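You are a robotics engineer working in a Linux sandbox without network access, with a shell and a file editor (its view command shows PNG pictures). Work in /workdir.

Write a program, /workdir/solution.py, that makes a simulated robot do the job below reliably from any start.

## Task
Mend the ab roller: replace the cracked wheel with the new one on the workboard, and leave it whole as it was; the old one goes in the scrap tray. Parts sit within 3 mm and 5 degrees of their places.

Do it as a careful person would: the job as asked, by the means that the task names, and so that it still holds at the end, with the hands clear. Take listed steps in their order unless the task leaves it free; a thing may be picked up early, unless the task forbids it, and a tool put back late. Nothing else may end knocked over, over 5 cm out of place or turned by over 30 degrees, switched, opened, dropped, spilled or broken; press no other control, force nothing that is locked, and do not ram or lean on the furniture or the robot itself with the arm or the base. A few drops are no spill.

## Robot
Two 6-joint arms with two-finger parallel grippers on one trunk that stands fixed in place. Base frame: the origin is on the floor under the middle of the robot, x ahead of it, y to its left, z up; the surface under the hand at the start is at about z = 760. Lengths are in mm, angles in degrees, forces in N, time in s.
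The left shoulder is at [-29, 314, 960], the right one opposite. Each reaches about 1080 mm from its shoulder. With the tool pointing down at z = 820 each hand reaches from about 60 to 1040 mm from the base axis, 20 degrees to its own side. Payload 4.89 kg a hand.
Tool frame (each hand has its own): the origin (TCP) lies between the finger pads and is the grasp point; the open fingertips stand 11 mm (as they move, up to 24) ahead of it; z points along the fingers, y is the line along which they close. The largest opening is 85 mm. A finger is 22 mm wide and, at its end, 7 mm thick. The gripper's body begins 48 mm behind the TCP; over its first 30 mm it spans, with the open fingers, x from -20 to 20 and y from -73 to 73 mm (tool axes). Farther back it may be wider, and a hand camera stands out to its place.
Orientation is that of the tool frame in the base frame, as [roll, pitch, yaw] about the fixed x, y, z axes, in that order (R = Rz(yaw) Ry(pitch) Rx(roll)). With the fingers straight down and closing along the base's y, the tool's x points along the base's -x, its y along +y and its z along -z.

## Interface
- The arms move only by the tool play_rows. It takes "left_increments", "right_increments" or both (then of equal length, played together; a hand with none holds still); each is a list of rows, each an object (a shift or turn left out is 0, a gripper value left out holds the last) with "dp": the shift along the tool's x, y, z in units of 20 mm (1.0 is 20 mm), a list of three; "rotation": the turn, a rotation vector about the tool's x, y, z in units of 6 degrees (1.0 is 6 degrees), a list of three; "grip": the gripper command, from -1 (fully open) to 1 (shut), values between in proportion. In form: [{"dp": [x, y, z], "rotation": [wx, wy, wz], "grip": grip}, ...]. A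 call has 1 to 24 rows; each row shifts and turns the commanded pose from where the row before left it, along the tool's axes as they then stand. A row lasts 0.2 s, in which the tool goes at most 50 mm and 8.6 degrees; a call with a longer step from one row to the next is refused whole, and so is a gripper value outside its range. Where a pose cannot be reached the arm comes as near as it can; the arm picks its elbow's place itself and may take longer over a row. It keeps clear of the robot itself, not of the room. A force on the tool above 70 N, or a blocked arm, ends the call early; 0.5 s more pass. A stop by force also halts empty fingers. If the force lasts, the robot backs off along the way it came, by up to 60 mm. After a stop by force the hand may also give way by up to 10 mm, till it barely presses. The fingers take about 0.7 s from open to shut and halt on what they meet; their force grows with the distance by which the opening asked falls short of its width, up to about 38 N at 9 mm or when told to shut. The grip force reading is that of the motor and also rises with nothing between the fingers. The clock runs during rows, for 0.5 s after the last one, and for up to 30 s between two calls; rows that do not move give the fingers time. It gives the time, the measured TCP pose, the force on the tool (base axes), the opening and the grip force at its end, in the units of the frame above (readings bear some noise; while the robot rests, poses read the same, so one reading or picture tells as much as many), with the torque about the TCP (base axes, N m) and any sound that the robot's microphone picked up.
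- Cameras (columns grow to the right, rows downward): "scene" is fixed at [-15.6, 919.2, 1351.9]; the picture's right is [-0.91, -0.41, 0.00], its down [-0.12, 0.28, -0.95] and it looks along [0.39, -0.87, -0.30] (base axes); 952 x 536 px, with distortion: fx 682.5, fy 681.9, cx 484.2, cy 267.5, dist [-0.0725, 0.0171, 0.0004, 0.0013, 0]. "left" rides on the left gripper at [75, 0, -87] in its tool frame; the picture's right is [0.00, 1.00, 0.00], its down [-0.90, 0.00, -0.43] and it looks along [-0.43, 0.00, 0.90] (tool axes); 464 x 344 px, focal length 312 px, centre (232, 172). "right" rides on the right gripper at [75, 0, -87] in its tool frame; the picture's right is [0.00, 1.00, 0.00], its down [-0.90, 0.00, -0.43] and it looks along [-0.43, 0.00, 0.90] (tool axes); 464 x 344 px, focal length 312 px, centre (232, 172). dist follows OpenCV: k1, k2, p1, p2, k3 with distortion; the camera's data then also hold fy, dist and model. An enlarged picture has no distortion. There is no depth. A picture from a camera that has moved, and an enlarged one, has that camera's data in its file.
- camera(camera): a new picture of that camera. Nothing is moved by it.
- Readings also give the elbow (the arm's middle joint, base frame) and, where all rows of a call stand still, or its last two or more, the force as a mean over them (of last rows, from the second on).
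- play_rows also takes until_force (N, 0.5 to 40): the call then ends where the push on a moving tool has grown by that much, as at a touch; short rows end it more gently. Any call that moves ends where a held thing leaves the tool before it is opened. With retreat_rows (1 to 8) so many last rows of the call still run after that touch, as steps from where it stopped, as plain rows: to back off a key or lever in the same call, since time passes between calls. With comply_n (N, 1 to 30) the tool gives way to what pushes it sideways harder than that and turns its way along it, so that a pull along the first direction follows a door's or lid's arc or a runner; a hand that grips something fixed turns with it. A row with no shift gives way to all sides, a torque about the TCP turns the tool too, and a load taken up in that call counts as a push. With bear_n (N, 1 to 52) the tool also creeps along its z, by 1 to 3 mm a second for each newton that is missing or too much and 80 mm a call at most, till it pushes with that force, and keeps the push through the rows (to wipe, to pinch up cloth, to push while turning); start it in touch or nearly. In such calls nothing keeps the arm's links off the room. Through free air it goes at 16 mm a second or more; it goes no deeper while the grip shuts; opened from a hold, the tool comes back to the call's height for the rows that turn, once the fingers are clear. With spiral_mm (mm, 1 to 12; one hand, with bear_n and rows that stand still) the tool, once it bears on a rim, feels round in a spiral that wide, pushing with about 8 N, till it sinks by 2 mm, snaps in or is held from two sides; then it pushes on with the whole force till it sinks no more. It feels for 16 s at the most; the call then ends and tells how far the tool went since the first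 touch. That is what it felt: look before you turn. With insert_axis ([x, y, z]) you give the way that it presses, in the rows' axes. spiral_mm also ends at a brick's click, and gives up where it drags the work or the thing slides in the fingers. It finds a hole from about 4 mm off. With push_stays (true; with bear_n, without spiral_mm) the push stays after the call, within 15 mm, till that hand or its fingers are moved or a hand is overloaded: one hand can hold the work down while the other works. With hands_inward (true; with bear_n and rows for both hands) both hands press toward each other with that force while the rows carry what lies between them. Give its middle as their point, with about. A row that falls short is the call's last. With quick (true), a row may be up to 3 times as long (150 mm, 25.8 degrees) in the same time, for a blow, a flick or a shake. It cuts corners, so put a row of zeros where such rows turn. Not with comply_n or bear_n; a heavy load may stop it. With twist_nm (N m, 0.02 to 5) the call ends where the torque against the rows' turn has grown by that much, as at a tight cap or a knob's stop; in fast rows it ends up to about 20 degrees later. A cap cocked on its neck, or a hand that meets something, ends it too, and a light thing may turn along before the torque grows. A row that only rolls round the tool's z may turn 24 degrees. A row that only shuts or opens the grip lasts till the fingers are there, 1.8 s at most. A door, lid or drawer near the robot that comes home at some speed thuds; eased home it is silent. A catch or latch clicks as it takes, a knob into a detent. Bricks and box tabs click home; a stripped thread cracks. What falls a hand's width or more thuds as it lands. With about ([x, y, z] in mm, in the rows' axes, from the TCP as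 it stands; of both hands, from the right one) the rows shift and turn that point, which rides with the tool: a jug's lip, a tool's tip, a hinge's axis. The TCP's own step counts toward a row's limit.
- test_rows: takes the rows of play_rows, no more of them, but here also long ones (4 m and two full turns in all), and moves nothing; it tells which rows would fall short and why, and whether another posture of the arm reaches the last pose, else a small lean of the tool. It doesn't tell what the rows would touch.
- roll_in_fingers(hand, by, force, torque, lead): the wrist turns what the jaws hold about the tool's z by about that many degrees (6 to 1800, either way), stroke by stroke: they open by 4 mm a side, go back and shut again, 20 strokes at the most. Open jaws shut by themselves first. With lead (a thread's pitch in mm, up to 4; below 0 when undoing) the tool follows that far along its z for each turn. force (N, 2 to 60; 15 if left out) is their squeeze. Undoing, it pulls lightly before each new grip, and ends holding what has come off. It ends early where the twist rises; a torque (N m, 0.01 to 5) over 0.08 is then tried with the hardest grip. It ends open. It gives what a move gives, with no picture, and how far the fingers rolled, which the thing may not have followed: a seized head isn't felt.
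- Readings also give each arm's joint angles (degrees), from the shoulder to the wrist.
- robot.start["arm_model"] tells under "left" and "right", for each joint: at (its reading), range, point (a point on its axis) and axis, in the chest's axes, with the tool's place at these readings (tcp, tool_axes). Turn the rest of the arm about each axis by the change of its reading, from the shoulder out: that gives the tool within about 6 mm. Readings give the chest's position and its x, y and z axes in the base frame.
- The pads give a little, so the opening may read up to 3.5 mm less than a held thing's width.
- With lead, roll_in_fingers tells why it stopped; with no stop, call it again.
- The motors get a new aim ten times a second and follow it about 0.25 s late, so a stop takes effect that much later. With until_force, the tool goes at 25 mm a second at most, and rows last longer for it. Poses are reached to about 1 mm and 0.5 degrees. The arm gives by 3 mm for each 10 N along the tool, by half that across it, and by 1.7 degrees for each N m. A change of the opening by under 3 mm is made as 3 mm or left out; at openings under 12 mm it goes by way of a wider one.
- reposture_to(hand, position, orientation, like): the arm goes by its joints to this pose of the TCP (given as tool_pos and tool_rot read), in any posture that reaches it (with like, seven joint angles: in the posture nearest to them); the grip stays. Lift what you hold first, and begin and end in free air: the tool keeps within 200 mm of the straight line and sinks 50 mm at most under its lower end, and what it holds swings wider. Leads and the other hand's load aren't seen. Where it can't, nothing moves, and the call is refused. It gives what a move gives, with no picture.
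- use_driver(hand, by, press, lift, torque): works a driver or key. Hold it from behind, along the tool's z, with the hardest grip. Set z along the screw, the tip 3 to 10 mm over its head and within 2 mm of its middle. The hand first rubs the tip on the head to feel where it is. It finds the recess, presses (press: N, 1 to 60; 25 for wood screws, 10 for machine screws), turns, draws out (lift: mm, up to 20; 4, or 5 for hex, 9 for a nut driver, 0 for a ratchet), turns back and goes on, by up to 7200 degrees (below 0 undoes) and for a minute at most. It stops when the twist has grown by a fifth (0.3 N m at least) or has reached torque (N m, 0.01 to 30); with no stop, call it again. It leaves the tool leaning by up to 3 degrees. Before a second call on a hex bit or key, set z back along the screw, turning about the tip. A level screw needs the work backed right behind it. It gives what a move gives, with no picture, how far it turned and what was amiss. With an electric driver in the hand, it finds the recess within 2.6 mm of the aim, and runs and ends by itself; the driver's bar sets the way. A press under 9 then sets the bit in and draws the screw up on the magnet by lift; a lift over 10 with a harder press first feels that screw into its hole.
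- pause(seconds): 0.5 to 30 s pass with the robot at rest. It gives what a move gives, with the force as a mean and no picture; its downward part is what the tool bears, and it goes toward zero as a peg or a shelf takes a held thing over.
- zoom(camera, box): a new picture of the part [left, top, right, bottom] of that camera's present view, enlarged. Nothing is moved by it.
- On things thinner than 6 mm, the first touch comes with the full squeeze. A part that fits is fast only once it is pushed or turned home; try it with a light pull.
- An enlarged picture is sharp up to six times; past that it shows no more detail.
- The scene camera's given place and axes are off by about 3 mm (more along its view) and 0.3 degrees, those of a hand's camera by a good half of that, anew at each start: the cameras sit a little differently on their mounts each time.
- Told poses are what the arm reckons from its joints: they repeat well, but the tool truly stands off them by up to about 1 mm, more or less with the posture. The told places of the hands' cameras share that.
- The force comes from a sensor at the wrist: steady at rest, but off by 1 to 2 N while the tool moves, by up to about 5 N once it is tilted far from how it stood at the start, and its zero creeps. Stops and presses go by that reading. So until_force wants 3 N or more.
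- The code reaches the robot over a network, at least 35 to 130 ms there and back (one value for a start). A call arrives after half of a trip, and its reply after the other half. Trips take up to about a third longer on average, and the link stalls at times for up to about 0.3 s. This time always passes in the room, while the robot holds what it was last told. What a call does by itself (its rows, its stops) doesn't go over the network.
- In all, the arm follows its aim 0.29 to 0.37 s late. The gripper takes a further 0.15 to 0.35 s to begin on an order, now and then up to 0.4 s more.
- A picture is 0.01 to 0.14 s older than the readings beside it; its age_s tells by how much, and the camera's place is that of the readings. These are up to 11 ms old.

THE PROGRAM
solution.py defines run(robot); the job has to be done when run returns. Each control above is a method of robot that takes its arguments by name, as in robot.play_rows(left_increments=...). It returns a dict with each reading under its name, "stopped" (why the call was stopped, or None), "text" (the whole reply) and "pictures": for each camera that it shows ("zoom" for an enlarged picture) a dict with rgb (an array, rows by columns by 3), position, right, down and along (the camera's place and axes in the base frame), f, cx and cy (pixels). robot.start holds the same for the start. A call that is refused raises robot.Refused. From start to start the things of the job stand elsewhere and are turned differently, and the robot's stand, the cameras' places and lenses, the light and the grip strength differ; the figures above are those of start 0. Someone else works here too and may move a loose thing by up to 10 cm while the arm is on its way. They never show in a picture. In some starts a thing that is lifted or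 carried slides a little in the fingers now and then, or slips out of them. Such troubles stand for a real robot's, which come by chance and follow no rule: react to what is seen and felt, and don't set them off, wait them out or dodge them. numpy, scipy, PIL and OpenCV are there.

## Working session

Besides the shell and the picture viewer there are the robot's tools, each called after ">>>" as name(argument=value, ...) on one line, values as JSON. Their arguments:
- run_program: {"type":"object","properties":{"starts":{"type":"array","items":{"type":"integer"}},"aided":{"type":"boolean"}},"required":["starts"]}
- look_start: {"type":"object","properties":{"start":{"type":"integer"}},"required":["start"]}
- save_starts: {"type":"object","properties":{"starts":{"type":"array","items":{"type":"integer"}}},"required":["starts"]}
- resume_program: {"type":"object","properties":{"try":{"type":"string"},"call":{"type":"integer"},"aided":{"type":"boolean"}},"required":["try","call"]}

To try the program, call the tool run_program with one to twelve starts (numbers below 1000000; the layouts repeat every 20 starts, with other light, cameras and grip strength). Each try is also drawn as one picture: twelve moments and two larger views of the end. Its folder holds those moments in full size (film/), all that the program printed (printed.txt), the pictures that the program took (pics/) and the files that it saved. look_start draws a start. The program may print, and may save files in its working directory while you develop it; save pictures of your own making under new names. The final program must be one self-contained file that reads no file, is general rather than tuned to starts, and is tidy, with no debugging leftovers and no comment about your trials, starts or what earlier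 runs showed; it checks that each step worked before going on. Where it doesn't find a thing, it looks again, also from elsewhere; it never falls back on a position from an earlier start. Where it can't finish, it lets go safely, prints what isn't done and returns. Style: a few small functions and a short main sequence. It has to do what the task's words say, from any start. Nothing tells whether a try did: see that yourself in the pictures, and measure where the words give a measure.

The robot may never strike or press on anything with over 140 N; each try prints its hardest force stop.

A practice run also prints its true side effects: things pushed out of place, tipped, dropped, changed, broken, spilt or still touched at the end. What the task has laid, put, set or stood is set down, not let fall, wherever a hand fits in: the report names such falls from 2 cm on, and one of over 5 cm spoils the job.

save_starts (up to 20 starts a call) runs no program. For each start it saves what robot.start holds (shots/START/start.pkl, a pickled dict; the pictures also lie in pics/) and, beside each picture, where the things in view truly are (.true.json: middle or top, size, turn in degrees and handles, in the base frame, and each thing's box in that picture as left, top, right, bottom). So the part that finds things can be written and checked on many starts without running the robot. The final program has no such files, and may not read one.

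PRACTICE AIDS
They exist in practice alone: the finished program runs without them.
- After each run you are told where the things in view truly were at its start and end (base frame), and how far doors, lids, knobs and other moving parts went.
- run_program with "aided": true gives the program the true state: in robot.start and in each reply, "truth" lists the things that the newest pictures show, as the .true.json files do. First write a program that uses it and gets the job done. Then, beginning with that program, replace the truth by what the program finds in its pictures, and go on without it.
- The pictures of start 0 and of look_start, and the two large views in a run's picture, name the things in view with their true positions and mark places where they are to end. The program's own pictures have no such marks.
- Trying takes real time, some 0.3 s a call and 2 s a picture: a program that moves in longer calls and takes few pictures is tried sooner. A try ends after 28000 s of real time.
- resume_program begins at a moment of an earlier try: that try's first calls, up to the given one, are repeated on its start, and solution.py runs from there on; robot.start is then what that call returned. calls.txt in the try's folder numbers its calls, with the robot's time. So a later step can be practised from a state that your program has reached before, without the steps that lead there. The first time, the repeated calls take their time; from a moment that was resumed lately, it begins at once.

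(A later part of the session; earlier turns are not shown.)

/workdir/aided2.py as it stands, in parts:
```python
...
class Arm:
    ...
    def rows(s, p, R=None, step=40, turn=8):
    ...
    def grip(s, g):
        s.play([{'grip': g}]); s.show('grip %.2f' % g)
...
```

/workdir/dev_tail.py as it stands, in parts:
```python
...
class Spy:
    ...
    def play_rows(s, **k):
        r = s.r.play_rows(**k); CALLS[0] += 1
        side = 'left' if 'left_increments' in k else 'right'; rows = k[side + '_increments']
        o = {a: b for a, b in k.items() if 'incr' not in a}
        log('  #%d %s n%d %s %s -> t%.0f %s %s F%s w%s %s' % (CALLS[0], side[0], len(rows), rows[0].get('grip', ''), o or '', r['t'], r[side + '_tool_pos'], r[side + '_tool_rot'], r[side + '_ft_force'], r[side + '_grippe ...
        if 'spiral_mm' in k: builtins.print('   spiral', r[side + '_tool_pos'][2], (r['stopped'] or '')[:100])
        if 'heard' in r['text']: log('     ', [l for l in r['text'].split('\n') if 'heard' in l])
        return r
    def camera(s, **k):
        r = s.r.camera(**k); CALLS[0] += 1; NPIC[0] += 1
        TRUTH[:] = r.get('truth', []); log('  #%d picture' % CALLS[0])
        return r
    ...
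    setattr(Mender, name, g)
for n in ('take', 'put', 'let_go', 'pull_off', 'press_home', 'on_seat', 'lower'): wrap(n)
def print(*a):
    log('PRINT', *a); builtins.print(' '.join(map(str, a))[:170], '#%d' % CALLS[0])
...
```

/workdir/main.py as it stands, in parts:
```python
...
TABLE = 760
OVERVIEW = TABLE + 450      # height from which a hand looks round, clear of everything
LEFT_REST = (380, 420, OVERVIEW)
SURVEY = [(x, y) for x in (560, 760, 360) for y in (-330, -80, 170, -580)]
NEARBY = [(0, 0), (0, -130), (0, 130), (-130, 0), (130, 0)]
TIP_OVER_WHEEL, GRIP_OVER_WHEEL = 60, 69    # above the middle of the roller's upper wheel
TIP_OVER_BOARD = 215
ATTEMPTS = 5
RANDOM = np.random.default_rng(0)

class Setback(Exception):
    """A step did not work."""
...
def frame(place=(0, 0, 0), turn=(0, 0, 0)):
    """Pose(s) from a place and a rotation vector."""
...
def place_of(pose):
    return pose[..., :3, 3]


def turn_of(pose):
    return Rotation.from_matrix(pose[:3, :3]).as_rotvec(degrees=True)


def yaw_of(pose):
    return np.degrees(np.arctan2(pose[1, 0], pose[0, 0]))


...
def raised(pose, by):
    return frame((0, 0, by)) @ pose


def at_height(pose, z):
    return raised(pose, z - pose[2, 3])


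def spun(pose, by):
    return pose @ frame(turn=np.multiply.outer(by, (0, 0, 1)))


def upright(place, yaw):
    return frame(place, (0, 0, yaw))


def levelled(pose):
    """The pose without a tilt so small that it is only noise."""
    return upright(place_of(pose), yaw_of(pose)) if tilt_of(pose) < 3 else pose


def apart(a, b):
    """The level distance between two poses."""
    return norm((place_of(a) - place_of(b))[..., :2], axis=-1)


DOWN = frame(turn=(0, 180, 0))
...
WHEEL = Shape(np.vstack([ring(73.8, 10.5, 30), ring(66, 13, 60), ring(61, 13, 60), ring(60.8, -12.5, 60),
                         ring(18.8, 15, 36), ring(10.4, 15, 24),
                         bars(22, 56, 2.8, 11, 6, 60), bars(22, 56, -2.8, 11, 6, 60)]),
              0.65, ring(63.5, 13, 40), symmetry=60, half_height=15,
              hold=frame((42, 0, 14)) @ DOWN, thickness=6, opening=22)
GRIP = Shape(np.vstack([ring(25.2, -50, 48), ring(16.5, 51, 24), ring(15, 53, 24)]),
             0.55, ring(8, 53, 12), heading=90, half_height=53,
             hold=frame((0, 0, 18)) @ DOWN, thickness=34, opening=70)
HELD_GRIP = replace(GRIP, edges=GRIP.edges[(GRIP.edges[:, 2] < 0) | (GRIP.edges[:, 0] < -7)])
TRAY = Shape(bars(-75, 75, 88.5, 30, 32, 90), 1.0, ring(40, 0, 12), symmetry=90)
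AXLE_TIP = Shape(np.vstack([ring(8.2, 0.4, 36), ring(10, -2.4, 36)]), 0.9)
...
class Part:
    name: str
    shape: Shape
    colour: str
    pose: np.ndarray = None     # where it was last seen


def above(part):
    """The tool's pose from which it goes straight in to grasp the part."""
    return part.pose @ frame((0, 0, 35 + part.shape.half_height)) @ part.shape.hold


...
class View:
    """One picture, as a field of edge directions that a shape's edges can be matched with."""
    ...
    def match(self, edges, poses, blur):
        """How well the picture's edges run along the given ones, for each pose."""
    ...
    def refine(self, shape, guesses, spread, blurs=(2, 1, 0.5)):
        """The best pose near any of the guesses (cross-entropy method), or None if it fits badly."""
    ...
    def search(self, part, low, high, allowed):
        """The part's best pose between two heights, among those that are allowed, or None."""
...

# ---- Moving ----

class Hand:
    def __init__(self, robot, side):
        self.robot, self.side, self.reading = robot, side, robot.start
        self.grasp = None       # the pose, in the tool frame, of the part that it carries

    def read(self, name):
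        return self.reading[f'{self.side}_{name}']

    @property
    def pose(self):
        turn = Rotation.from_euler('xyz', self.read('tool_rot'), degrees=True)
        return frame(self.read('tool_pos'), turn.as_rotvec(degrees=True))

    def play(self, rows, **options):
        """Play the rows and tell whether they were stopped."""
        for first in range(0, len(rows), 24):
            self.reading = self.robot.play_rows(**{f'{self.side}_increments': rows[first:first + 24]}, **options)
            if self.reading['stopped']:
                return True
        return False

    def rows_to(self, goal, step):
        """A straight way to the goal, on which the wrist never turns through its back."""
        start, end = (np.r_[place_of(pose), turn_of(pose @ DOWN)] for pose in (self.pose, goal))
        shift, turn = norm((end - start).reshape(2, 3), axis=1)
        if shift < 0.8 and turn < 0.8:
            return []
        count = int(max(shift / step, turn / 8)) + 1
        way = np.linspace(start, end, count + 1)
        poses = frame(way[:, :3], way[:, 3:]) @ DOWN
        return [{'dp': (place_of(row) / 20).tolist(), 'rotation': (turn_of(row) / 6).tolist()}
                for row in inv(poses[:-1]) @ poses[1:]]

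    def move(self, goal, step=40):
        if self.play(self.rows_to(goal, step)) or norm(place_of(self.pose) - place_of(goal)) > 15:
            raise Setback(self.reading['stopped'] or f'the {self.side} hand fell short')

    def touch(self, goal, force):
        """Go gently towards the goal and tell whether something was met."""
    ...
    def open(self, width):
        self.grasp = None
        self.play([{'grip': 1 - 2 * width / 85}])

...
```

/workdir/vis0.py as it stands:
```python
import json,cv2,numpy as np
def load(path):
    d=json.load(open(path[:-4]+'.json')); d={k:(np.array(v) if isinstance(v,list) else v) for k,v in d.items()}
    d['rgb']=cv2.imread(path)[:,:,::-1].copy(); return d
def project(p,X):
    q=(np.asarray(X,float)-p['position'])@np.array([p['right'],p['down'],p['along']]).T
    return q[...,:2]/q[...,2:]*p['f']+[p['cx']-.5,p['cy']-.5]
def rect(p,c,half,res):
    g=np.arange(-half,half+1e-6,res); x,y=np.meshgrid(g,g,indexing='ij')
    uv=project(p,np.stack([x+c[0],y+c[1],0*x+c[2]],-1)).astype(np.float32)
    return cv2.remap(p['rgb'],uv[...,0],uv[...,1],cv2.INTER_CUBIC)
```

```bash
cd /workdir && grep -n "grip" runs/012_start31/log.txt | head -20 | cut -c1-200; tail -52 runs/012_start31/log.txt | cut -c1-190
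```

```text
13:take grip
17:    search grip [ 568.1 -256.5 1002.9] y90.0 t0.1 s0.95 err [ 3.1 -1.5  4.9] truth y-90.0 t0 2.0s
34:put grip
43:lower grip
230:take grip
235:    search grip [ 626.1 -407.4  831.5] y90.0 t0.1 s1.59 err [ 3.1 -1.4  4.5] truth y-85.0 t0 0.7s
246:put grip
255:lower grip
  #155 r n3   -> t254 [564.9, -297.4, 1108.2] [-180.0, -0.5, 90.1] F[-0.3, 0.1, -0.1] w22.0 
  #156 r n23   -> t260 [564.0, -255.1, 1108.3] [179.8, -0.1, -90.2] F[-0.2, 0.2, 0.2] w22.0 
  #157 r n8  {'until_force': 8} -> t262 [562.8, -255.2, 1072.6] [179.8, -0.1, -90.3] F[-0.1, 0.1, 0.8] w22.0 
  #158 picture
    refine [ 568.7 -256.8  993.9] y-90.0 t0.0 s1.39 err [  2.7  -1.8 110.9] truth y-91.0 t0
take grip
  #159 r n1 -0.6470588235294117  -> t263 [562.8, -255.2, 1072.7] [179.8, -0.1, -89.9] F[0.0, 0.0, 0.8] w70.0 
  #160 r n1   -> t264 [563.2, -255.4, 1109.6] [179.8, 0.0, -89.9] F[-0.4, 0.4, 0.0] w70.0 
  #161 r n5   -> t266 [624.7, -433.1, 1110.0] [180.0, 0.0, -89.9] F[-0.6, 0.6, 0.8] w70.0 
  #162 picture
    search grip [ 626.1 -407.4  831.5] y90.0 t0.1 s1.59 err [ 3.1 -1.4  4.5] truth y-85.0 t0 0.7s
  #163 r n1   -> t268 [626.5, -407.3, 1108.0] [180.0, -0.3, -90.4] F[-0.2, -0.1, 0.5] w70.0 
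  #164 r n4   -> t269 [626.3, -406.3, 987.4] [-179.7, 0.2, -89.9] F[-0.6, 0.2, 0.7] w70.0 
  #165 r n10  {'until_force': 8} -> t272 [625.8, -406.9, 938.2] [180.0, -0.1, -89.9] F[-0.5, 0.0, 0.9] w70.0 
  #166 r n1  {'until_force': 8} -> t272 [626.3, -407.5, 937.2] [180.0, -0.2, -89.9] F[-0.4, 0.2, 0.6] w70.0 
  #167 picture
    refine [ 625.4 -407.   832.1] y90.0 t0.1 s1.65 err [ 2.4 -1.   5.1] truth y-85.0 t0
  #168 r n18  {'until_force': 8} -> t277 [624.3, -407.3, 850.4] [179.5, 0.2, -90.4] F[-0.1, 0.4, 0.6] w70.0 
  #169 r n1 1.0  -> t279 [624.2, -407.2, 850.5] [179.7, 0.3, -90.4] F[-0.2, 0.0, 0.6] w32.8 
  #170 picture
    refine [ 627.2 -407.1  833.1] y90.0 t1.0 s1.59 err [ 3.2 -2.1  6.1] truth y-85.0 t1
put grip
  #171 r n16   -> t283 [623.2, -406.8, 1089.2] [179.6, 0.3, -90.4] F[-0.2, 0.2, -0.8] w32.8 
  #172 r n5   -> t285 [564.2, -257.4, 1088.9] [-179.1, 0.3, -90.5] F[-0.4, -0.2, -0.7] w32.8 
  #173 picture
    refine [ 567.5 -257.5 1071.7] y90.0 t0.5 s1.09 err [ 3.5 -2.5  5.7] truth y-85.0 t0
  #174 r n4  {'until_force': 8} -> t286 [566.0, -256.1, 1072.2] [-179.4, 0.0, -90.4] F[-0.6, 0.2, -0.1] w32.8 
  #175 picture
    refine [ 569.4 -255.5 1053.8] y90.0 t0.5 s1.10 err [ 3.4 -1.5  4.8] truth y-85.0 t0
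  #176 r n1  {'until_force': 8} -> t287 [566.0, -257.7, 1073.2] [-179.4, 0.0, -90.4] F[-0.4, 0.3, -0.3] w32.8 
lower grip
  #177 r n17  {'until_force': 5} -> t290 [565.3, -257.4, 1021.9] [-179.4, 0.1, -90.4] F[-0.6, 0.4, 1.7] w32.8 stopped in row 13 (right hand): the force on the tool changed by as much as was 
  #178 picture
    refine [ 568.5 -257.2 1004.9] y90.0 t0.2 s1.06 err [ 3.5 -2.2  5.9] truth y-85.0 t0
press_home
  #179 r n12  {'bear_n': 50} -> t294 [565.8, -257.3, 1020.5] [-179.3, 0.3, -90.4] F[-4.8, 0.1, 49.4] w32.8 
      ['heard: snap']
  #180 r n3   -> t295 [565.6, -257.6, 1020.5] [-179.5, 0.5, -90.4] F[-3.1, 0.3, 41.0] w32.8 
  #181 r n3   -> t296 [565.5, -257.4, 1020.6] [-179.5, 0.4, -90.4] F[-2.4, 0.0, 31.5] w32.8 
  #182 r n2   -> t297 [565.4, -257.7, 1020.6] [-179.4, 0.5, -90.4] F[-2.0, 0.7, 25.0] w32.8 
  #183 r n2   -> t298 [565.4, -257.8, 1020.6] [-179.4, 0.5, -90.4] F[-1.6, 0.7, 16.4] w32.8 
  #184 r n2   -> t299 [565.2, -258.1, 1020.9] [-179.4, 0.5, -90.4] F[-0.5, 1.0, 6.8] w32.8 
  #185 r n3   -> t301 [565.2, -257.7, 1021.0] [-179.4, 0.4, -90.4] F[-0.4, 0.5, -2.6] w32.8 
  #186 r n3   -> t302 [564.8, -257.9, 1024.5] [-179.4, 0.4, -90.4] F[0.0, 0.4, -5.8] w32.8 
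  #187 r n4  {'until_force': 8} -> t303 [565.4, -257.5, 1020.7] [-179.4, 0.4, -90.4] F[-0.3, 0.8, 0.5] w32.8 stopped in row 4 (right hand): the force on the tool changed by as much as was as
  #188 r n1 -0.6470588235294117  -> t305 [565.3, -257.5, 1020.8] [-179.4, 0.4, -90.4] F[-0.2, 0.6, 0.4] w70.4 
  #189 r n5   -> t306 [564.8, -257.7, 1108.4] [-179.4, 0.4, -90.4] F[-0.5, 0.3, 0.0] w70.4 
  #190 r n1  {'until_force': 8} -> t307 [568.3, -256.7, 1111.0] [-179.8, 0.0, -89.9] F[-0.6, 0.1, 0.0] w70.4 
  #191 picture
    refine [ 568.8 -256.4 1002.2] y90.0 t0.3 s0.91 err [ 2.8 -0.4  4.2] truth y-85.0 t0
  #192 r n3   -> t308 [568.7, -256.1, 1210.7] [-179.7, -0.4, -89.9] F[-0.5, 0.0, -0.5] w70.4 
PRINT The ab roller is mended.
```

```bash
cd /workdir && sed -n 13,56p runs/012_start31/log.txt | grep -v "^  #" | cut -c1-150; sed -n '/#131 /,/#156 /p' runs/012_start24/log.txt | cut -c1-200; grep -l "left the tool" runs/*/log.txt runs/*/printed.txt
```

```text
take grip
    search grip [ 568.1 -256.5 1002.9] y90.0 t0.1 s0.95 err [ 3.1 -1.5  4.9] truth y-90.0 t0 2.0s
    refine [ 567.9 -255.2 1001.6] y90.0 t0.2 s0.86 err [ 2.9 -0.2  3.6] truth y-90.0 t0
    refine [ 570.9 -257.  1003. ] y90.0 t0.7 s1.00 err [ 2.9 -2.   5. ] truth y-90.0 t1
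pull_off
      ['heard: pop']
put grip
    refine [ 625.1 -408.  1072.1] y90.0 t0.1 s1.54 err [ 3.1 -2.   5.1] truth y-90.0 t0
    refine [ 625.4 -407.5  877. ] y90.0 t0.2 s1.59 err [ 3.4 -1.5  6. ] truth y-85.0 t0
lower grip
    refine [ 625.5 -407.7  832.6] y90.0 t0.2 s1.56 err [ 2.5 -1.7  5.6] truth y-85.0 t0
    refine [ 625.4 -407.4  832.5] y90.0 t0.2 s1.61 err [ 2.4 -1.4  5.5] truth y-85.0 t0
take good wheel
  #131 r n1 1.0  -> t219 [588.6, -636.8, 787.3] [180.0, -0.3, 89.7] F[-0.8, 0.3, 0.5] w6.0 
  #132 picture
    refine [ 589.  -595.3  774.1] y-90.3 t0.3 s1.14 err [-0.   0.7 -0.9] truth y-90.0 t0
put good wheel
  #133 r n17   -> t223 [588.8, -636.7, 1041.0] [180.0, -0.2, 89.7] F[0.2, 0.4, -1.7] w6.0 
  #134 r n8   -> t225 [577.2, -506.0, 1040.5] [179.9, -0.1, 89.7] F[0.1, 0.0, 0.4] w0.0 stopped in row 4 (right hand): the held thing left the tool; the commanded pose is now the measured one
      ['heard: thud']
PRINT Setback with the good wheel: stopped in row 4 (right hand): the held thing left the tool; the commanded pose is now the measured one
let_go good wheel
  #135 r n1 0.48235294117647054  -> t226 [577.3, -506.1, 1040.6] [179.9, -0.2, 89.7] F[-0.2, 0.0, 0.3] w22.0 
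  #136 r n4   -> t228 [576.7, -505.8, 1102.8] [179.9, -0.2, 89.7] F[-0.3, 0.4, -0.1] w22.0 
on_seat
  #137 r n4   -> t229 [564.6, -347.2, 1102.9] [179.9, 0.0, 89.7] F[0.1, 0.0, 0.2] w22.0 
  #138 r n1   -> t230 [564.2, -347.1, 1076.0] [-179.9, 0.3, 90.1] F[-0.1, -0.1, 0.7] w22.0 
  #139 r n11  {'until_force': 8} -> t233 [564.5, -347.0, 1024.6] [-180.0, -0.3, 90.0] F[0.1, -0.3, 0.6] w22.0 
  #140 picture
    refine [ 564.5 -304.9  988. ] y-90.0 t0.0 s1.34 err [  0.5   0.1 105. ] truth y-90.0 t0
take good wheel
  #141 r n1 0.48235294117647054  -> t234 [564.5, -347.0, 1024.6] [-180.0, -0.3, 90.0] F[0.1, -0.1, 0.5] w22.0 
  #142 r n2   -> t236 [564.6, -346.9, 1103.2] [-180.0, -0.3, 90.0] F[-0.2, 0.0, -0.6] w22.0 
  #143 r n3   -> t237 [577.3, -439.7, 1103.4] [-179.8, -0.1, 90.0] F[0.3, 0.4, 0.5] w22.0 
  #144 picture
    search good wheel [ 582.9 -552.8  779.4] y-90.7 t6.1 s1.24 err [-1.1  0.2 -1.6] truth y-90.0 t6 2.3s
  #145 r n5   -> t240 [582.1, -601.1, 1102.8] [-179.8, -6.1, 89.3] F[-0.2, 0.1, -0.1] w22.0 
  #146 r n6   -> t242 [582.7, -601.8, 888.8] [-179.4, -5.7, 89.3] F[-0.1, 0.3, 0.1] w22.0 
  #147 r n11  {'until_force': 8} -> t245 [582.8, -600.8, 839.1] [-179.5, -6.2, 89.3] F[0.1, 0.7, 0.2] w22.0 
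  #148 r n1  {'until_force': 8} -> t246 [582.8, -600.8, 837.9] [-179.5, -6.2, 89.3] F[0.1, 0.2, 0.1] w22.0 
  #149 picture
    refine [ 583.2 -551.6  779.9] y-90.4 t6.0 s1.32 err [-0.8  1.4 -1.1] truth y-90.0 t6
  #150 r n10  {'until_force': 8} -> t249 [583.1, -594.9, 789.9] [-179.5, -6.2, 89.3] F[0.2, 0.2, 0.0] w22.0 
  #151 r n1 1.0  -> t250 [583.1, -594.9, 789.9] [-179.6, -6.2, 89.3] F[-0.1, 0.4, 0.3] w6.0 
  #152 picture
    refine [ 583.3 -551.4  780.1] y-90.7 t5.9 s1.15 err [-0.7  1.6 -0.9] truth y-90.0 t6
put good wheel
  #153 r n17   -> t255 [582.2, -594.6, 1037.2] [-179.5, -6.1, 89.3] F[-0.3, 0.4, -2.2] w6.0 
  #154 r n7   -> t257 [564.6, -346.8, 1042.7] [-179.9, -0.4, 90.0] F[0.2, 0.1, -1.3] w6.0 
  #155 picture
    refine [ 564.9 -304.1 1027.1] y-90.2 t2.0 s1.00 err [-0.1  0.9 -0.9] truth y-90.0 t2
  #156 r n4  {'until_force': 8} -> t259 [564.2, -348.6, 1025.3] [179.9, -2.3, 90.0] F[-0.1, 0.6, -1.5] w6.0 
runs/009_start6/log.txt
runs/011_start19/log.txt
runs/012_start24/log.txt
runs/012_start25/log.txt
runs/012_start29/log.txt
runs/012_start30/log.txt
runs/012_start31/log.txt
runs/008_start2/printed.txt
runs/011_start19/printed.txt
runs/012_start24/printed.txt
runs/012_start25/printed.txt
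runs/012_start29/printed.txt
runs/012_start30/printed.txt
runs/012_start31/printed.txt
```

```bash
cd /workdir && cut -c1-200 runs/008_start2/printed.txt | grep -B3 -A1 "left the tool" | head -20; echo; grep -B6 -A2 "left the tool" runs/009_start6/log.txt | cut -c1-200 | head -30
```

```text
new threaded in hand [41.9  0.3 12.9] tilt 0 yaw -90.0 w 5.9 Fz 2.1 t 117.9
!! MOVED good [ 575. -494.  775.] -90.0 -> [540.0, -574.0, 775.0] -90.0 0 t 126.2 hand [ 575.1 -535.9  834.9]
good grasped in hand [41.8 -0.1 13. ] tilt 0 yaw -90.0 w 5.9 Fz 1.0 t 132.8
   stop: go [ 539.8 -615.8 1060. ] stopped in row 7 (right hand): the held thing left the tool; the commanded pose is now the measured one [ 539.9 -615.7  953.2]
good lifted in hand [ 29.7   3.5 178.2] tilt 0 yaw -86.0 w 0.0 Fz -0.1 t 134.8
--
right joints allow a turn about the tool's z of: [120.0, -220.0]
chest position: [0.1, -0.0, 960.0]
chest axes: [[1.0, 0.0, -0.0001], [0.0, 1.0, 0.0001], [0.0001, -0.0001, 1.0]]
stopped in row 7 (right hand): the held thing left the tool; the commanded pose is now the measured one
STOPPED drop

new over axle in hand [41.6  0.5 12.3] tilt 0 yaw -90.0 w 6.0 Fz -2.0 t 105.9
new aimed in hand [42.1  0.4 12.8] tilt 1 yaw -90.0 w 6.0 Fz -1.7 t 106.9
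new aimed in hand [41.6  0.6 12.6] tilt 0 yaw -90.0 w 6.0 Fz -1.8 t 107.8
threaded to 0.5
new threaded in hand [41.6  0.6 12.7] tilt 0 yaw -90.0 w 6.0 Fz -1.0 t 113.6
good grasped in hand [42.1  0.4 12.5] tilt 0 yaw -90.0 w 6.0 Fz -0.1 t 125.6
   stop: go [ 476.5 -588.1 1060. ] stopped in row 9 (right hand): the held thing left the tool; the commanded pose is now the measured one [ 476.2 -588.6 1029. ]
good lifted in hand [ 43.3  -0.4 254.2] tilt 0 yaw -90.0 w 0.0 Fz -0.5 t 128.0
!! DROPPED good lifted [ 476.2 -588.6 1029. ] [476.0, -544.0, 775.0] 0 -90.0
960.0]
chest axes: [[1.0, 0.0, 0.0001], [0.0, 1.0, -0.0001], [-0.0001, 0.0001, 1.0]]
heard: thud
stopped in row 9 (right hand): the held thing left the tool; the commanded pose is now the measured one
!! lies [476.0, -544.0, 775.0] 0
good grasped in hand [41.8  0.1 12.6] tilt 0 yaw -89.0 w 6.0 Fz 0.6 t 138.5
```

```bash
cd /workdir && grep -h "PRINT Setback" runs/01[0-2]*/log.txt | cut -c1-110 | sort | uniq -c; python3 - <<'EOF'
import re,glob,numpy as np
for f in sorted(glob.glob('runs/01[0-2]*/log.txt')):
    last={};cur=None;out=[]
    for l in open(f):
        m=re.match(r'(take|put) (.*)',l)
        if m: cur=m.group(2).strip(); mode=m.group(1)
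        if l.startswith('on_seat'): cur=None
        m=re.match(r'\s+(search [a-z ]+|refine) \[\s*(\S+)\s+(\S+)\s+(\S+)\s*\]',l)
        if m and cur:
            p=np.array([float(m.group(i)) for i in (2,3,4)])
            if m.group(1).startswith('search'):
                n=m.group(1)[7:].strip()
                if n in last and np.linalg.norm((p-last[n])[:2])>6: out.append((n,(p-last[n]).round()))
                if n!='scrap tray': last[n]=p
            else: last[cur]=p
    print(f.split('/')[1],out)
EOF
```

```text
      1 PRINT Setback with the cracked wheel: stopped in row 8 (right hand): the held thing left the tool; the command
      5 PRINT Setback with the cracked wheel: the cracked wheel is not to be seen
      2 PRINT Setback with the cracked wheel: the scrap tray is not to be seen
      1 PRINT Setback with the good wheel: stopped in row 4 (right hand): the held thing left the tool; the commanded 
      2 PRINT Setback with the good wheel: stopped in row 5 (right hand): the held thing left the tool; the commanded 
      1 PRINT Setback with the good wheel: stopped in row 7 (right hand): the held thing left the tool; the commanded 
      1 PRINT Setback with the good wheel: stopped in row 8 (right hand): the held thing left the tool; the commanded 
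      4 PRINT Setback with the grip: the grip does not snap on
      1 PRINT Setback with the grip: the right hand fell short
010_start15 []
011_start16 []
011_start17 []
011_start18 []
011_start19 [('good wheel', array([ -3., -19.,  -1.]))]
012_start20 []
012_start21 []
012_start22 []
012_start23 []
012_start24 [('good wheel', array([-6., 42.,  5.]))]
012_start25 []
012_start26 []
012_start27 []
012_start28 []
012_start29 []
012_start30 []
012_start31 []
```

```bash
cd /workdir && python3 - <<'EOF'
import glob,json,cv2,numpy as np
from vis0 import load
# rectified top views of the table plane, relative to the roller
outs=[]
for run in ('012_start21','012_start20','012_start27','012_start30'):
    pics=sorted(glob.glob('runs/%s/pics/*_right.png'%run))
    lay=int(run.split('start')[1])%20
    tr=json.load(open(glob.glob('shots/%d/pics/*scene.true.json'%lay)[0]))
    tr=tr if isinstance(tr,list) else tr.get('things',tr)
    c=[t for t in tr if 'cracked' in t['name'] or 'grip' in t['name']][0]['centre']
    X,Y=np.meshgrid(np.arange(450,-250,-2.),np.arange(300,-700,-2.),indexing='ij')
    acc=np.zeros(X.shape+(3,),np.uint8); best=np.zeros(X.shape)
    for f in pics:
        p=load(f)
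        if p['position'][2]<1150: continue
        P=np.dstack([X+c[0],Y+c[1],np.full(X.shape,760.)])-p['position']
        z=P@p['along'];u=p['cx']+p['f']*(P@p['right'])/z;v=p['cy']+p['f']*(P@p['down'])/z
        ok=(u>0)&(u<463)&(v>0)&(v<200)&(z>0)
        w=ok/np.linalg.norm(P,axis=2)
        im=cv2.remap(p['rgb'],u.astype('f'),v.astype('f'),1)
        m=w>best; acc[m]=im[m]; best[m]=w[m]
    acc=(255*(acc/255.)**0.6).astype(np.uint8)
    for y in range(300,-700,-100): cv2.putText(acc,str(y),(int((300-y)/2),345),0,0.35,(255,255,0),1)
    for x in range(400,-250,-100): cv2.putText(acc,str(x),(0,int((450-x)/2)),0,0.35,(255,255,0),1)
    outs.append(acc[...,::-1])
cv2.imwrite('/tmp/m1.png',cv2.resize(np.vstack([np.hstack(outs[:2]),np.hstack(outs[2:])]),None,fx=1.4,fy=1.4))
EOF
```

```text
(no output)
```

View /tmp/m1.png

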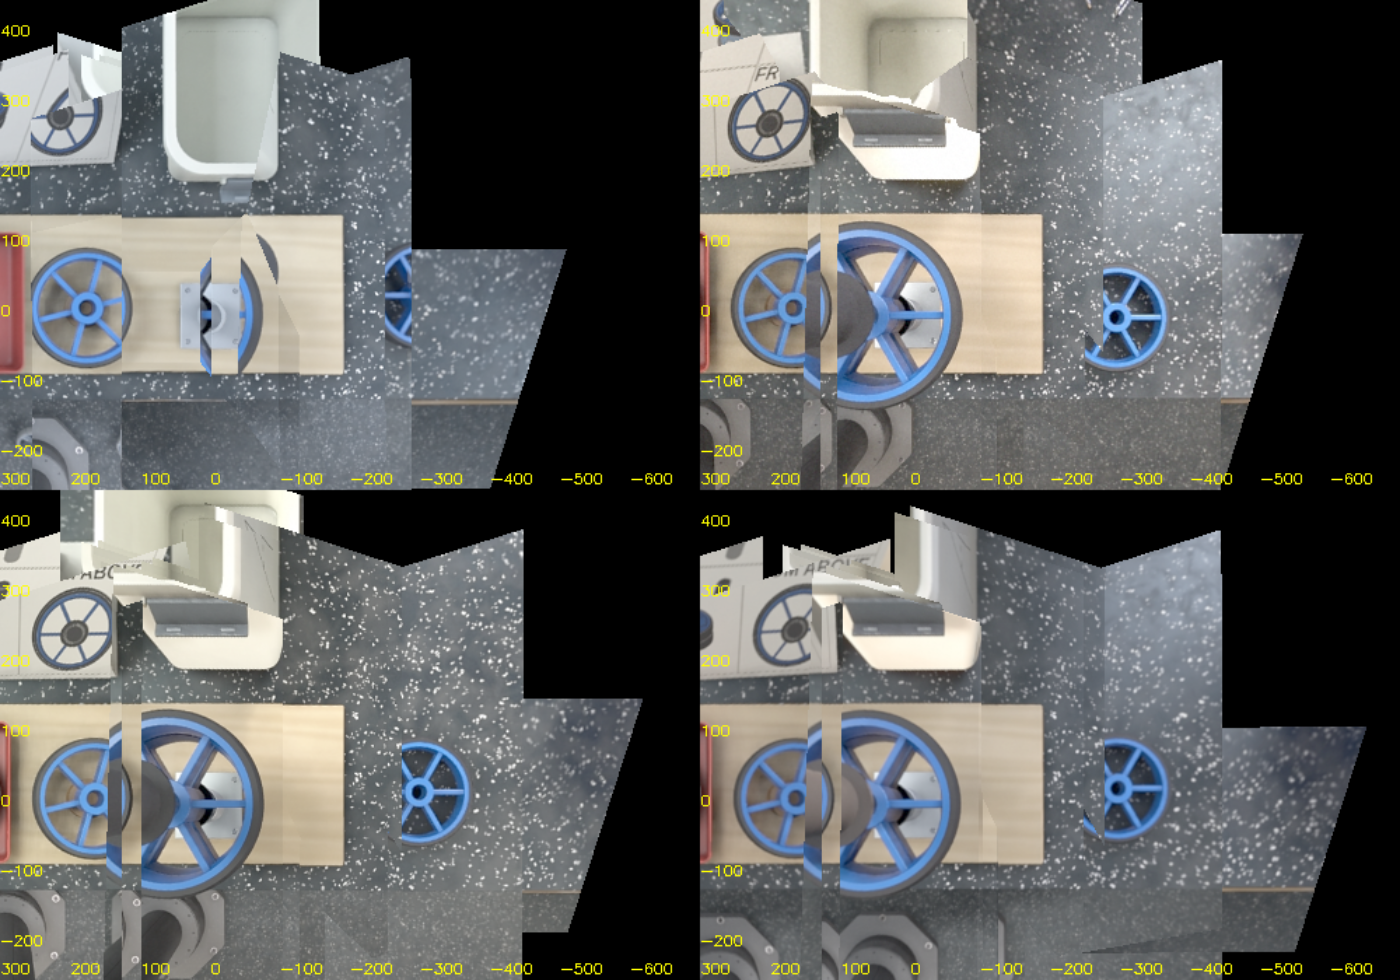

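```bash
cd /workdir && cp main.py main_v1.py && python3 - <<'EOF'
import glob,json
for lay in range(20):
    tr=json.load(open(glob.glob('shots/%d/pics/*scene.true.json'%lay)[0]))
    tr=tr if isinstance(tr,list) else tr.get('things',tr)
    print([t['centre'][:2] for t in tr if 'cracked' in t['name'] or 'grip' in t['name']][:1],end=' ')
s=open('main.py').read()
head=s[:s.index('# ---- Moving ----')]
head=head.replace("NEARBY = [(0, 0), (0, -130), (0, 130), (-130, 0), (130, 0)]","NEARBY = [(0, 0), (0, -130), (0, 130), (-130, 0), (130, 0), (0, -300), (0, 300)]")
head=head.replace("ATTEMPTS = 5\n","HEAVY = 3.1                 # more than any one part weighs, less than a part and the axle\nATTEMPTS = 5\n")
head=head.replace("""    pose: np.ndarray = None     # where it was last seen
""","""    parking: float = 0          # how far from the axle it waits to go back on
    pose: np.ndarray = None     # where it was last seen or held
    seat: np.ndarray = None     # where it belongs on the axle
""")
body='''# ---- Moving ----

class Hand:
    def __init__(self, robot, side):
        self.robot, self.side, self.reading = robot, side, robot.start
        self.part = self.grasp = None       # what it carries, and that part's pose in the tool frame
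        self.tare = 0                       # the weight that it reads when empty

    def read(self, name):
        return self.reading[f'{self.side}_{name}']

    @property
    def pose(self):
        turn = Rotation.from_euler('xyz', self.read('tool_rot'), degrees=True)
        return frame(self.read('tool_pos'), turn.as_rotvec(degrees=True))

    def play(self, rows, **options):
        """Play the rows, keep track of the carried part, and tell whether the rows were stopped."""
        for first in range(0, len(rows), 24):
            try:
                self.reading = self.robot.play_rows(**{f'{self.side}_increments': rows[first:first + 24]}, **options)
            except self.robot.Refused as refusal:
                raise Setback(f'a move was refused ({refusal})') from refusal
            if self.part:
                self.part.pose = self.pose @ self.grasp
                if not self.holds(self.part):
                    self.part = None
                    raise Setback('it slipped out of the fingers')
            if self.reading['stopped']:
                return True
        return False

    def rows_to(self, goal, step):
        """A straight way to the goal, on which the wrist never turns through its back."""
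        start, end = (np.r_[place_of(pose), turn_of(pose @ DOWN)] for pose in (self.pose, goal))
        shift, turn = norm((end - start).reshape(2, 3), axis=1)
        if shift < 0.8 and turn < 0.8:
            return []
        count = int(max(shift / step, turn / 8)) + 1
        way = np.linspace(start, end, count + 1)
        poses = frame(way[:, :3], way[:, 3:]) @ DOWN
        return [{'dp': (place_of(row) / 20).tolist(), 'rotation': (turn_of(row) / 6).tolist()}
                for row in inv(poses[:-1]) @ poses[1:]]

    def move(self, goal, step=40):
        if self.play(self.rows_to(goal, step)) or norm(place_of(self.pose) - place_of(goal)) > 15:
            raise Setback(self.reading['stopped'] or f'the {self.side} hand fell short')

    def touch(self, goal, force):
        """Go gently towards the goal and tell whether something was met."""
        return self.play(self.rows_to(goal, 5), until_force=force)

    def descend(self, goal):
        """Go down to a goal in free air, gently over the last stretch."""
        if self.pose[2, 3] > goal[2, 3] + 70:
            self.move(raised(goal, 50))
        if self.touch(goal, 8):
            raise Setback(self.reading['stopped'])

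    def travel(self, goal, height):
        """Go up to the height, across, and down to the goal."""
        if self.pose[2, 3] < height - 5:
            self.move(at_height(self.pose, height))
        self.move(at_height(goal, max(height, goal[2, 3])))
        if goal[2, 3] < height - 2:
            self.descend(goal)

    def open(self, width):
        self.part = None
        self.play([{'grip': 1 - 2 * width / 85}])

    def weigh(self):
        self.play([{}] * 3)
        return -self.read('ft_force')[2]

    def overladen(self):
        """Does more hang on the hand than the one part?"""
        return self.weigh() - self.tare > HEAVY

    def look(self):
        return View(self.robot.camera(camera=self.side)['pictures'][self.side])

    def holds(self, part):
        return abs(self.read('gripper_width') - part.shape.thickness) < 2 + part.shape.thickness / 8

    def check_grasp(self, part):
        """See how the part sits in the fingers now: it may have slid, drooped or gone."""
        shape = HELD_GRIP if part.shape is GRIP else part.shape
        guesses = [raised(part.pose, -slide) for slide in (0, 5, 10, 15)]
        pose = self.look().refine(shape, guesses, (3, 1.5, 3, 0.3, 3, 1), (4, 2, 1, 0.5))
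        if pose is None or not self.holds(part):
            raise Setback('it is not properly in the fingers')
        part.pose, self.part, self.grasp = pose, part, inv(self.pose) @ pose


# ---- The job ----

class Mender:
    def __init__(self, robot):
        self.right, self.left = Hand(robot, 'right'), Hand(robot, 'left')
        self.grip, self.good = Part('grip', GRIP, 'grey', 440), Part('good wheel', WHEEL, 'blue', 285)
        self.cracked, self.new = Part('cracked wheel', WHEEL, 'grey'), Part('new wheel', WHEEL, 'blue')
        self.tray = Part('scrap tray', TRAY, 'red')
        self.tip = None             # the top of the axle
        self.clear = OVERVIEW       # the height at which the empty hand travels

    def search_from(self, viewpoints, part, low, high, allowed):
        for viewpoint in viewpoints:
            with suppress(Setback):     # a view from as near as the arm gets will do
                self.right.travel(viewpoint, viewpoint[2, 3])
            pose = self.right.look().search(part, low, high, allowed)
            if pose is not None:
                part.pose = levelled(pose)
                return
        raise Setback(f'the {part.name} is not to be seen')

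    def survey(self):
        """Find the roller, the new wheel and the tray before anything is touched."""
        self.left.travel(frame(LEFT_REST) @ DOWN, OVERVIEW)
        viewpoints = [upright((x, y, OVERVIEW), GRIP.heading) @ DOWN for x, y in SURVEY]
        self.search_from(viewpoints, self.good, TABLE + 110, TABLE + 240, lambda poses: poses[..., 0, 3] > 0)
        for part, low in ((self.new, TABLE + 15), (self.tray, TABLE)):
            viewpoints.sort(key=lambda viewpoint: apart(viewpoint, self.right.pose))
            self.search_from(viewpoints, part, low, low + 70, lambda poses: apart(poses, self.good.pose) > 120)
        self.tip = raised(self.good.pose, TIP_OVER_WHEEL)
        self.find(self.good, GRIP.heading)
        self.tip = raised(self.good.pose, TIP_OVER_WHEEL)
        self.good.seat = self.good.pose
        self.new.seat = self.cracked.pose = raised(self.good.pose, -2 * WHEEL.half_height)
        self.grip.seat = self.grip.pose = upright(place_of(raised(self.good.pose, GRIP_OVER_WHEEL)), GRIP.heading)

    def find(self, part, heading=None):
        """Find the part again, at or round the place where it was last."""
        last, board = part.pose, self.tip[2, 3] - TIP_OVER_BOARD
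        twins = [wheel.pose for wheel in (self.good, self.new) if wheel is not part and wheel.colour == part.colour]

        def allowed(poses):
            z = poses[..., 2, 3]
            distinct = [(apart(poses, twin) > 120) | (abs(z - twin[2, 3]) > 20) for twin in twins]
            return np.all([apart(poses, last) < 450, (z < board + 90) | self.on_axle(poses), *distinct], axis=0)

        self.clear = self.tip[2, 3] + 115
        viewpoints = [upright((last[0, 3] + x, last[1, 3] + y, self.clear), heading or part.shape.heading)
                      @ frame((-25, 0, 0)) @ DOWN for x, y in NEARBY]
        low = board - 15 + part.shape.half_height
        self.search_from(viewpoints, part, low, low + (40 if part is self.tray else 200), allowed)

    def look_closely(self, part):
        """Measure the part from just above it, following it if it has shifted a little."""
        for _ in range(3):
            expected = part.pose
            self.right.descend(above(part))
            pose = self.right.look().refine(part.shape, [expected], (3, 3, 3, 1, 1, 1))
            if pose is None:
                break
            part.pose = levelled(pose)
            if apart(pose, expected) < 3:
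                return
        raise Setback('it is not where it was')

    def on_axle(self, pose):
        return (apart(pose, self.tip) < 12) & (pose[..., 2, 3] > self.tip[2, 3] - 110)

    def aside(self, part):
        """A place on the table to set the part down, on the roller's side that is away from the tray."""
        x, y, z = place_of(self.tip)
        side = np.sign(y - self.tray.pose[1, 3])
        return upright((x + 25, y + side * part.parking, z - TIP_OVER_BOARD + part.shape.half_height + 5),
                       part.shape.heading)

    def in_tray(self, part):
        for _ in range(2):      # the second look is from straight above the tray
            self.find(self.tray)
        return upright(place_of(raised(self.tray.pose, part.shape.half_height + 5)), part.shape.heading)

    def on_seat(self, part):
        """The part's seat, centred under the axle's tip as seen from where the hand will thread it."""
        for gap in (8, 30, 55):
            entry = upright(place_of(raised(self.tip, part.shape.half_height + gap)), yaw_of(part.seat))
            self.right.travel(entry @ part.shape.hold, self.clear)
            guesses = self.tip @ frame([(0, 0, 0), (4, 4, 0), (4, -4, 0), (-4, 4, 0), (-4, -4, 0)])
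            tip = self.right.look().refine(AXLE_TIP, guesses, (2, 2, 0, 0, 0, 0))
            if tip is not None:
                self.tip = tip
                break
        return upright((*place_of(self.tip)[:2], part.seat[2, 3]), yaw_of(part.seat))

    def take(self, part):
        """Find the part and grasp it; tell where it stood."""
        hand = self.right
        hand.open(part.shape.opening)
        self.find(part)
        hand.travel(above(part), self.clear)
        hand.tare = hand.weigh()
        self.look_closely(part)
        origin, goal = part.pose, part.pose @ part.shape.hold
        if hand.touch(goal, 8) and hand.pose[2, 3] > goal[2, 3] + 8:
            raise Setback('the fingers cannot get down to it')
        hand.open(0)
        if part is self.grip and self.on_axle(origin):
            self.pull_off()
        hand.check_grasp(part)
        return origin

    def pull_off(self):
        """Pull the grasped grip off the axle while the left fingertips press on a spoke."""
        right, left = self.right, self.left
        spoke = spun(self.good.pose, 60 * round((150 - yaw_of(self.good.pose)) / 60))
        press = spoke @ frame((48, 0, 12), (0, 0, 180)) @ frame(turn=(0, -40, 0)) @ DOWN @ frame((-11, 0, -24))
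        standoff = spoke @ frame((60, 0, 80)) @ inv(spoke) @ press
        try:
            left.open(0)
            left.move(standoff)
            left.move(raised(press, 15), 20)
            if not left.touch(raised(press, -12), 8):
                raise Setback('the left hand missed the spoke')
            right.play(right.rows_to(raised(right.pose, 30), 2.5))
            if right.weigh() - right.tare > 10 or not right.holds(self.grip):
                right.open(GRIP.opening)
                raise Setback('it does not come off')
            self.grip.pose = raised(self.grip.pose, 30)
        finally:
            left.move(standoff)
            left.move(frame(LEFT_REST) @ DOWN)

    def lift(self, part, height):
        """Lift the held part; off the axle in stages, as one that binds would draw the axle from its cup."""
        hand, start, rise = self.right, self.right.pose, height - part.pose[2, 3]
        threaded = self.on_axle(part.pose)
        for stage in np.linspace(0, rise, 2 + int(abs(rise) / 27) * threaded)[1:]:
            hand.move(raised(start, stage), 15)
            if threaded and hand.overladen():
                hand.touch(start, 15)
                hand.open(part.shape.opening)
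                raise Setback('it binds on the axle')

    def put(self, part, target):
        """Carry the held part over the axle's height to the target, set it down and see that it is there."""
        hand, half = self.right, part.shape.half_height
        threading = self.on_axle(target)
        carry = self.tip[2, 3] + half + 25
        entry = carry - 17 if threading else target[2, 3] + 40
        self.lift(part, carry)
        hand.move(at_height(target, carry) @ inv(hand.grasp))
        for _ in range(2):
            hand.check_grasp(part)
            hand.descend(at_height(target, entry) @ inv(hand.grasp))
        self.lower(part, target, threading)
        if threading and part is self.grip:
            self.press_home()
        hand.open(part.shape.opening)
        hand.move(raised(hand.pose, 35 + half), 20)
        self.look_closely(part)
        twist = yaw_of(inv(target) @ part.pose)
        if apart(part.pose, target) > 10 or part.pose[2, 3] > target[2, 3] + 3 or threading and abs(twist) > 2.5:
            raise Setback('it does not sit as it should')

    def lower(self, part, target, threading):
        """Lower the part till it rests; if it catches on the axle, feel for the way in."""
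        hand = self.right
        for _ in range(3):
            touched = hand.touch(raised(hand.pose, target[2, 3] - 30 - part.pose[2, 3]), 5)
            hand.check_grasp(part)
            if touched and part.pose[2, 3] < target[2, 3] + 4:
                return
            if threading:
                hand.play([{}] * 2, bear_n=8, spiral_mm=4, insert_axis=(-hand.pose[2, :3]).tolist())
        raise Setback('it does not go down')

    def press_home(self):
        """Press the grip on; it is fast when a small lift takes the roller's weight along."""
        hand = self.right
        for _ in range(3):
            hand.play([{}] * 12, bear_n=50)
            pressed = hand.pose
            for _ in range(12):     # the arm has to relax before the tool rises
                if hand.pose[2, 3] < pressed[2, 3] + 2:
                    hand.play(hand.rows_to(raised(hand.pose, 4), 2))
            fast = hand.overladen()
            hand.touch(raised(pressed, -15), 8)
            if fast:
                return
        hand.open(GRIP.opening)
        raise Setback('it does not snap on')

    def let_go(self, part, origin):
        """After a setback: put back or set down what is still held, open the fingers and rise."""
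        hand = self.right
        with suppress(Setback):
            if hand.part:
                self.put(part, origin)
        with suppress(Setback):
            if hand.part:
                hand.touch(at_height(hand.pose, TABLE), 5)
        hand.open(part.shape.opening)
        hand.play(hand.rows_to(at_height(hand.pose, self.clear), 20))

    def transfer(self, part, destination):
        """Take the part to where destination(part) says, starting over after a setback."""
        for _ in range(ATTEMPTS):
            origin = part.pose
            try:
                target = destination(part)
                origin = self.take(part)
                self.put(part, target)
                return
            except Setback as trouble:
                print(f'Setback with the {part.name}: {trouble}')
                self.let_go(part, origin)
        raise Setback(f'gave up on the {part.name}')


def run(robot):
    job = Mender(robot)
    steps = [('take the grip off', job.grip, job.aside),
             ('take the good wheel off', job.good, job.aside),
             ('scrap the cracked wheel', job.cracked, job.in_tray),
             ('fit the new wheel', job.new, job.on_seat),
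             ('refit the good wheel', job.good, job.on_seat),
             ('refit the grip', job.grip, job.on_seat)]
    try:
        job.survey()
        while steps:
            job.transfer(*steps[0][1:])
            steps.pop(0)
        job.right.play(job.right.rows_to(at_height(job.right.pose, OVERVIEW), 40))
        print('The ab roller is mended.')
    except Setback as trouble:
        print(f'Stopped: {trouble}. Not done: {", ".join(step[0] for step in steps)}.')
'''
open('main.py','w').write(head+body)
EOF
sed -i "s/for n in ('take', 'put', 'let_go', 'pull_off', 'press_home', 'on_seat', 'lower'): wrap(n)/for n in ('take', 'put', 'let_go', 'pull_off', 'press_home', 'on_seat', 'lower'): wrap(n)\n_over = Hand.overladen\ndef over(s):\n    r = _over(s); log('    load %.1f' % (-s.read('ft_force')[2] - s.tare)); return r\nHand.overladen = over/" dev_tail.py
cat main.py dev_tail.py > solution.py && python3 -c "import solution" ; rm -f log.txt
```

```text
[[465.0, -355.0]] [[615.0, -305.0]] [[565.0, -205.0]] [[465.0, -205.0]] [[565.0, -305.0]] [[565.0, -305.0]] [[465.0, -255.0]] [[465.0, -305.0]] [[515.0, -355.0]] [[565.0, -155.0]] [[665.0, -255.0]] [[565.0, -255.0]] [[615.0, -205.0]] [[615.0, -305.0]] [[565.0, -205.0]] [[615.0, -205.0]] [[615.0, -255.0]] [[465.0, -155.0]] [[465.0, -155.0]] [[565.0, -255.0]] 
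```

>>> run_program(starts=[32,33,34], aided=true)

```text
start 32: the program ran to its end; ended at 522 s after 320 calls; force stops 0; side effects: none; picture: runs/016_start32/film.png
truly, at the start (base frame, mm): wheel middle [625.0, -20.0, 814.0], turned -76.0 degrees; wheel middle [615.0, -205.0, 929.0], turned -90.0 degrees; roller grip middle [615.0, -205.0, 998.0], turned -90.0 degrees; cracked wheel middle [615.0, -205.0, 899.0], turned -90.0 degrees; scrap top [633.0, 172.0, 778.0], turned -90.0 degrees; roller axle middle [615.0, -205.0, 883.0], turned -90.0 degrees; scrap tray middle [633.0, 172.0, 791.0], turned -90.0 degrees
truly, at the end (base frame, mm): wheel middle [614.0, -204.0, 899.0], turned -90.0 degrees; wheel middle [614.0, -205.0, 929.0], turned 90.0 degrees; roller grip middle [641.0, -643.0, 813.0], turned -90.0 degrees; cracked wheel middle [632.0, 173.0, 793.0], turned -90.0 degrees; scrap top [633.0, 172.0, 778.0], turned -90.0 degrees
truly, parts that move: A-marked box front latch turns from 0 (shut) to 165 (open) degrees: 165 at the start, 165 to 165 on the way, 165 at the end; grey latch tongue turns from 0 (shut) to 20 (open) degrees: 0 at the start, 0 to 0 on the way, 0 at the end
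Setback with the good wheel: it slipped out of the fingers #64
Setback with the good wheel: stopped in row 8 (right hand): the force on the tool changed by as much as was asked; the commanded pose now lies on the row's line, as far a #72
Setback with the good wheel: it slipped out of the fingers #185
Setback with the good wheel: it slipped out of the fingers #205
Setback with the grip: it is not properly in the fingers #249
Setback with the grip: it is not properly in the fingers #266
Setback with the grip: it is not properly in the fingers #283
Setback with the grip: it is not properly in the fingers #300
Setback with the grip: it is not properly in the fingers #318
Stopped: gave up on the grip. Not done: refit the grip. #320

start 33: the program ran to its end; ended at 330 s after 209 calls; force stops 0; side effects: none; picture: runs/016_start33/film.png
truly, at the start (base frame, mm): wheel middle [625.0, -120.0, 814.0], turned -76.0 degrees; wheel middle [615.0, -305.0, 929.0], turned -90.0 degrees; roller grip middle [615.0, -305.0, 998.0], turned -90.0 degrees; cracked wheel middle [615.0, -305.0, 899.0], turned -90.0 degrees; scrap top [633.0, 72.0, 778.0], turned -90.0 degrees; roller axle middle [615.0, -305.0, 883.0], turned -90.0 degrees
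truly, at the end (base frame, mm): wheel middle [614.0, -304.0, 899.0], turned -90.0 degrees; wheel middle [614.0, -305.0, 929.0], turned -90.0 degrees; roller grip middle [614.0, -305.0, 998.0], turned -90.0 degrees; cracked wheel middle [632.0, 73.0, 793.0], turned -90.0 degrees; scrap top [633.0, 72.0, 778.0], turned -90.0 degrees; A-marked box front latch middle [783.0, -323.0, 911.0], turned to 165.0 degrees (shut 0.0, open 165.0); grey latch tongue middle [773.0, -323.0, 904.0], turned to 0.0 degrees (shut 0.0, open 20.0); roller axle middle [614.0, -305.0, 883.0], turned -92.0 degrees
truly, parts that move: A-marked box front latch turns from 0 (shut) to 165 (open) degrees: 165 at the start, 165 to 165 on the way, 165 at the end; grey latch tongue turns from 0 (shut) to 20 (open) degrees: 0 at the start, 0 to 0 on the way, 0 at the end; kitchen scale tare button slides from 0 (shut) to 2 (open) mm: -0 at the start, -0 to -0 on the way, -0 at the end
The ab roller is mended. #209

start 34: the program ran to its end; ended at 363 s after 234 calls; force stops 0; side effects: none; picture: runs/016_start34/film.png
truly, at the start (base frame, mm): wheel middle [575.0, -20.0, 814.0], turned -76.0 degrees; wheel middle [565.0, -205.0, 929.0], turned -90.0 degrees; roller grip middle [565.0, -205.0, 998.0], turned -90.0 degrees; cracked wheel middle [565.0, -205.0, 899.0], turned -90.0 degrees; scrap top [583.0, 172.0, 778.0], turned -90.0 degrees; roller axle middle [565.0, -205.0, 883.0], turned -90.0 degrees; A-marked box front latch middle [733.0, -224.0, 911.0], turned to 165.0 degrees (shut 0.0, open 165.0); grey latch tongue middle [723.0, -224.0, 904.0], turned to 0.0 degrees (shut 0.0, open 20.0)
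truly, at the end (base frame, mm): wheel middle [565.0, -205.0, 899.0], turned -89.0 degrees; wheel middle [564.0, -205.0, 929.0], turned -89.0 degrees; roller grip middle [564.0, -205.0, 998.0], turned -90.0 degrees; cracked wheel middle [581.0, 173.0, 793.0], turned -90.0 degrees; scrap top [583.0, 172.0, 778.0], turned -90.0 degrees; A-marked box front latch middle [733.0, -224.0, 911.0], turned to 165.0 degrees (shut 0.0, open 165.0); grey latch tongue middle [723.0, -224.0, 904.0], turned to 0.0 degrees (shut 0.0, open 20.0); roller axle middle [564.0, -205.0, 883.0], turned -90.0 degrees
truly, parts that move: A-marked box front latch turns from 0 (shut) to 165 (open) degrees: 165 at the start, 165 to 165 on the way, 165 at the end; grey latch tongue turns from 0 (shut) to 20 (open) degrees: 0 at the start, 0 to 0 on the way, 0 at the end; grey latch tongue turns from 0 (shut) to 20 (open) degrees: 0 at the start, 0 to 0 on the way, 0 at the end; grey latch tongue turns from 0 (shut) to 20 (open) degrees: 0 at the start, 0 to 0 on the way, 0 at the end; kitchen scale tare button slides from 0 (shut) to 2 (open) mm: -0 at the start, -0 to -0 on the way, -0 at the end
Setback with the good wheel: it binds on the axle #64
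The ab roller is mended. #234
```

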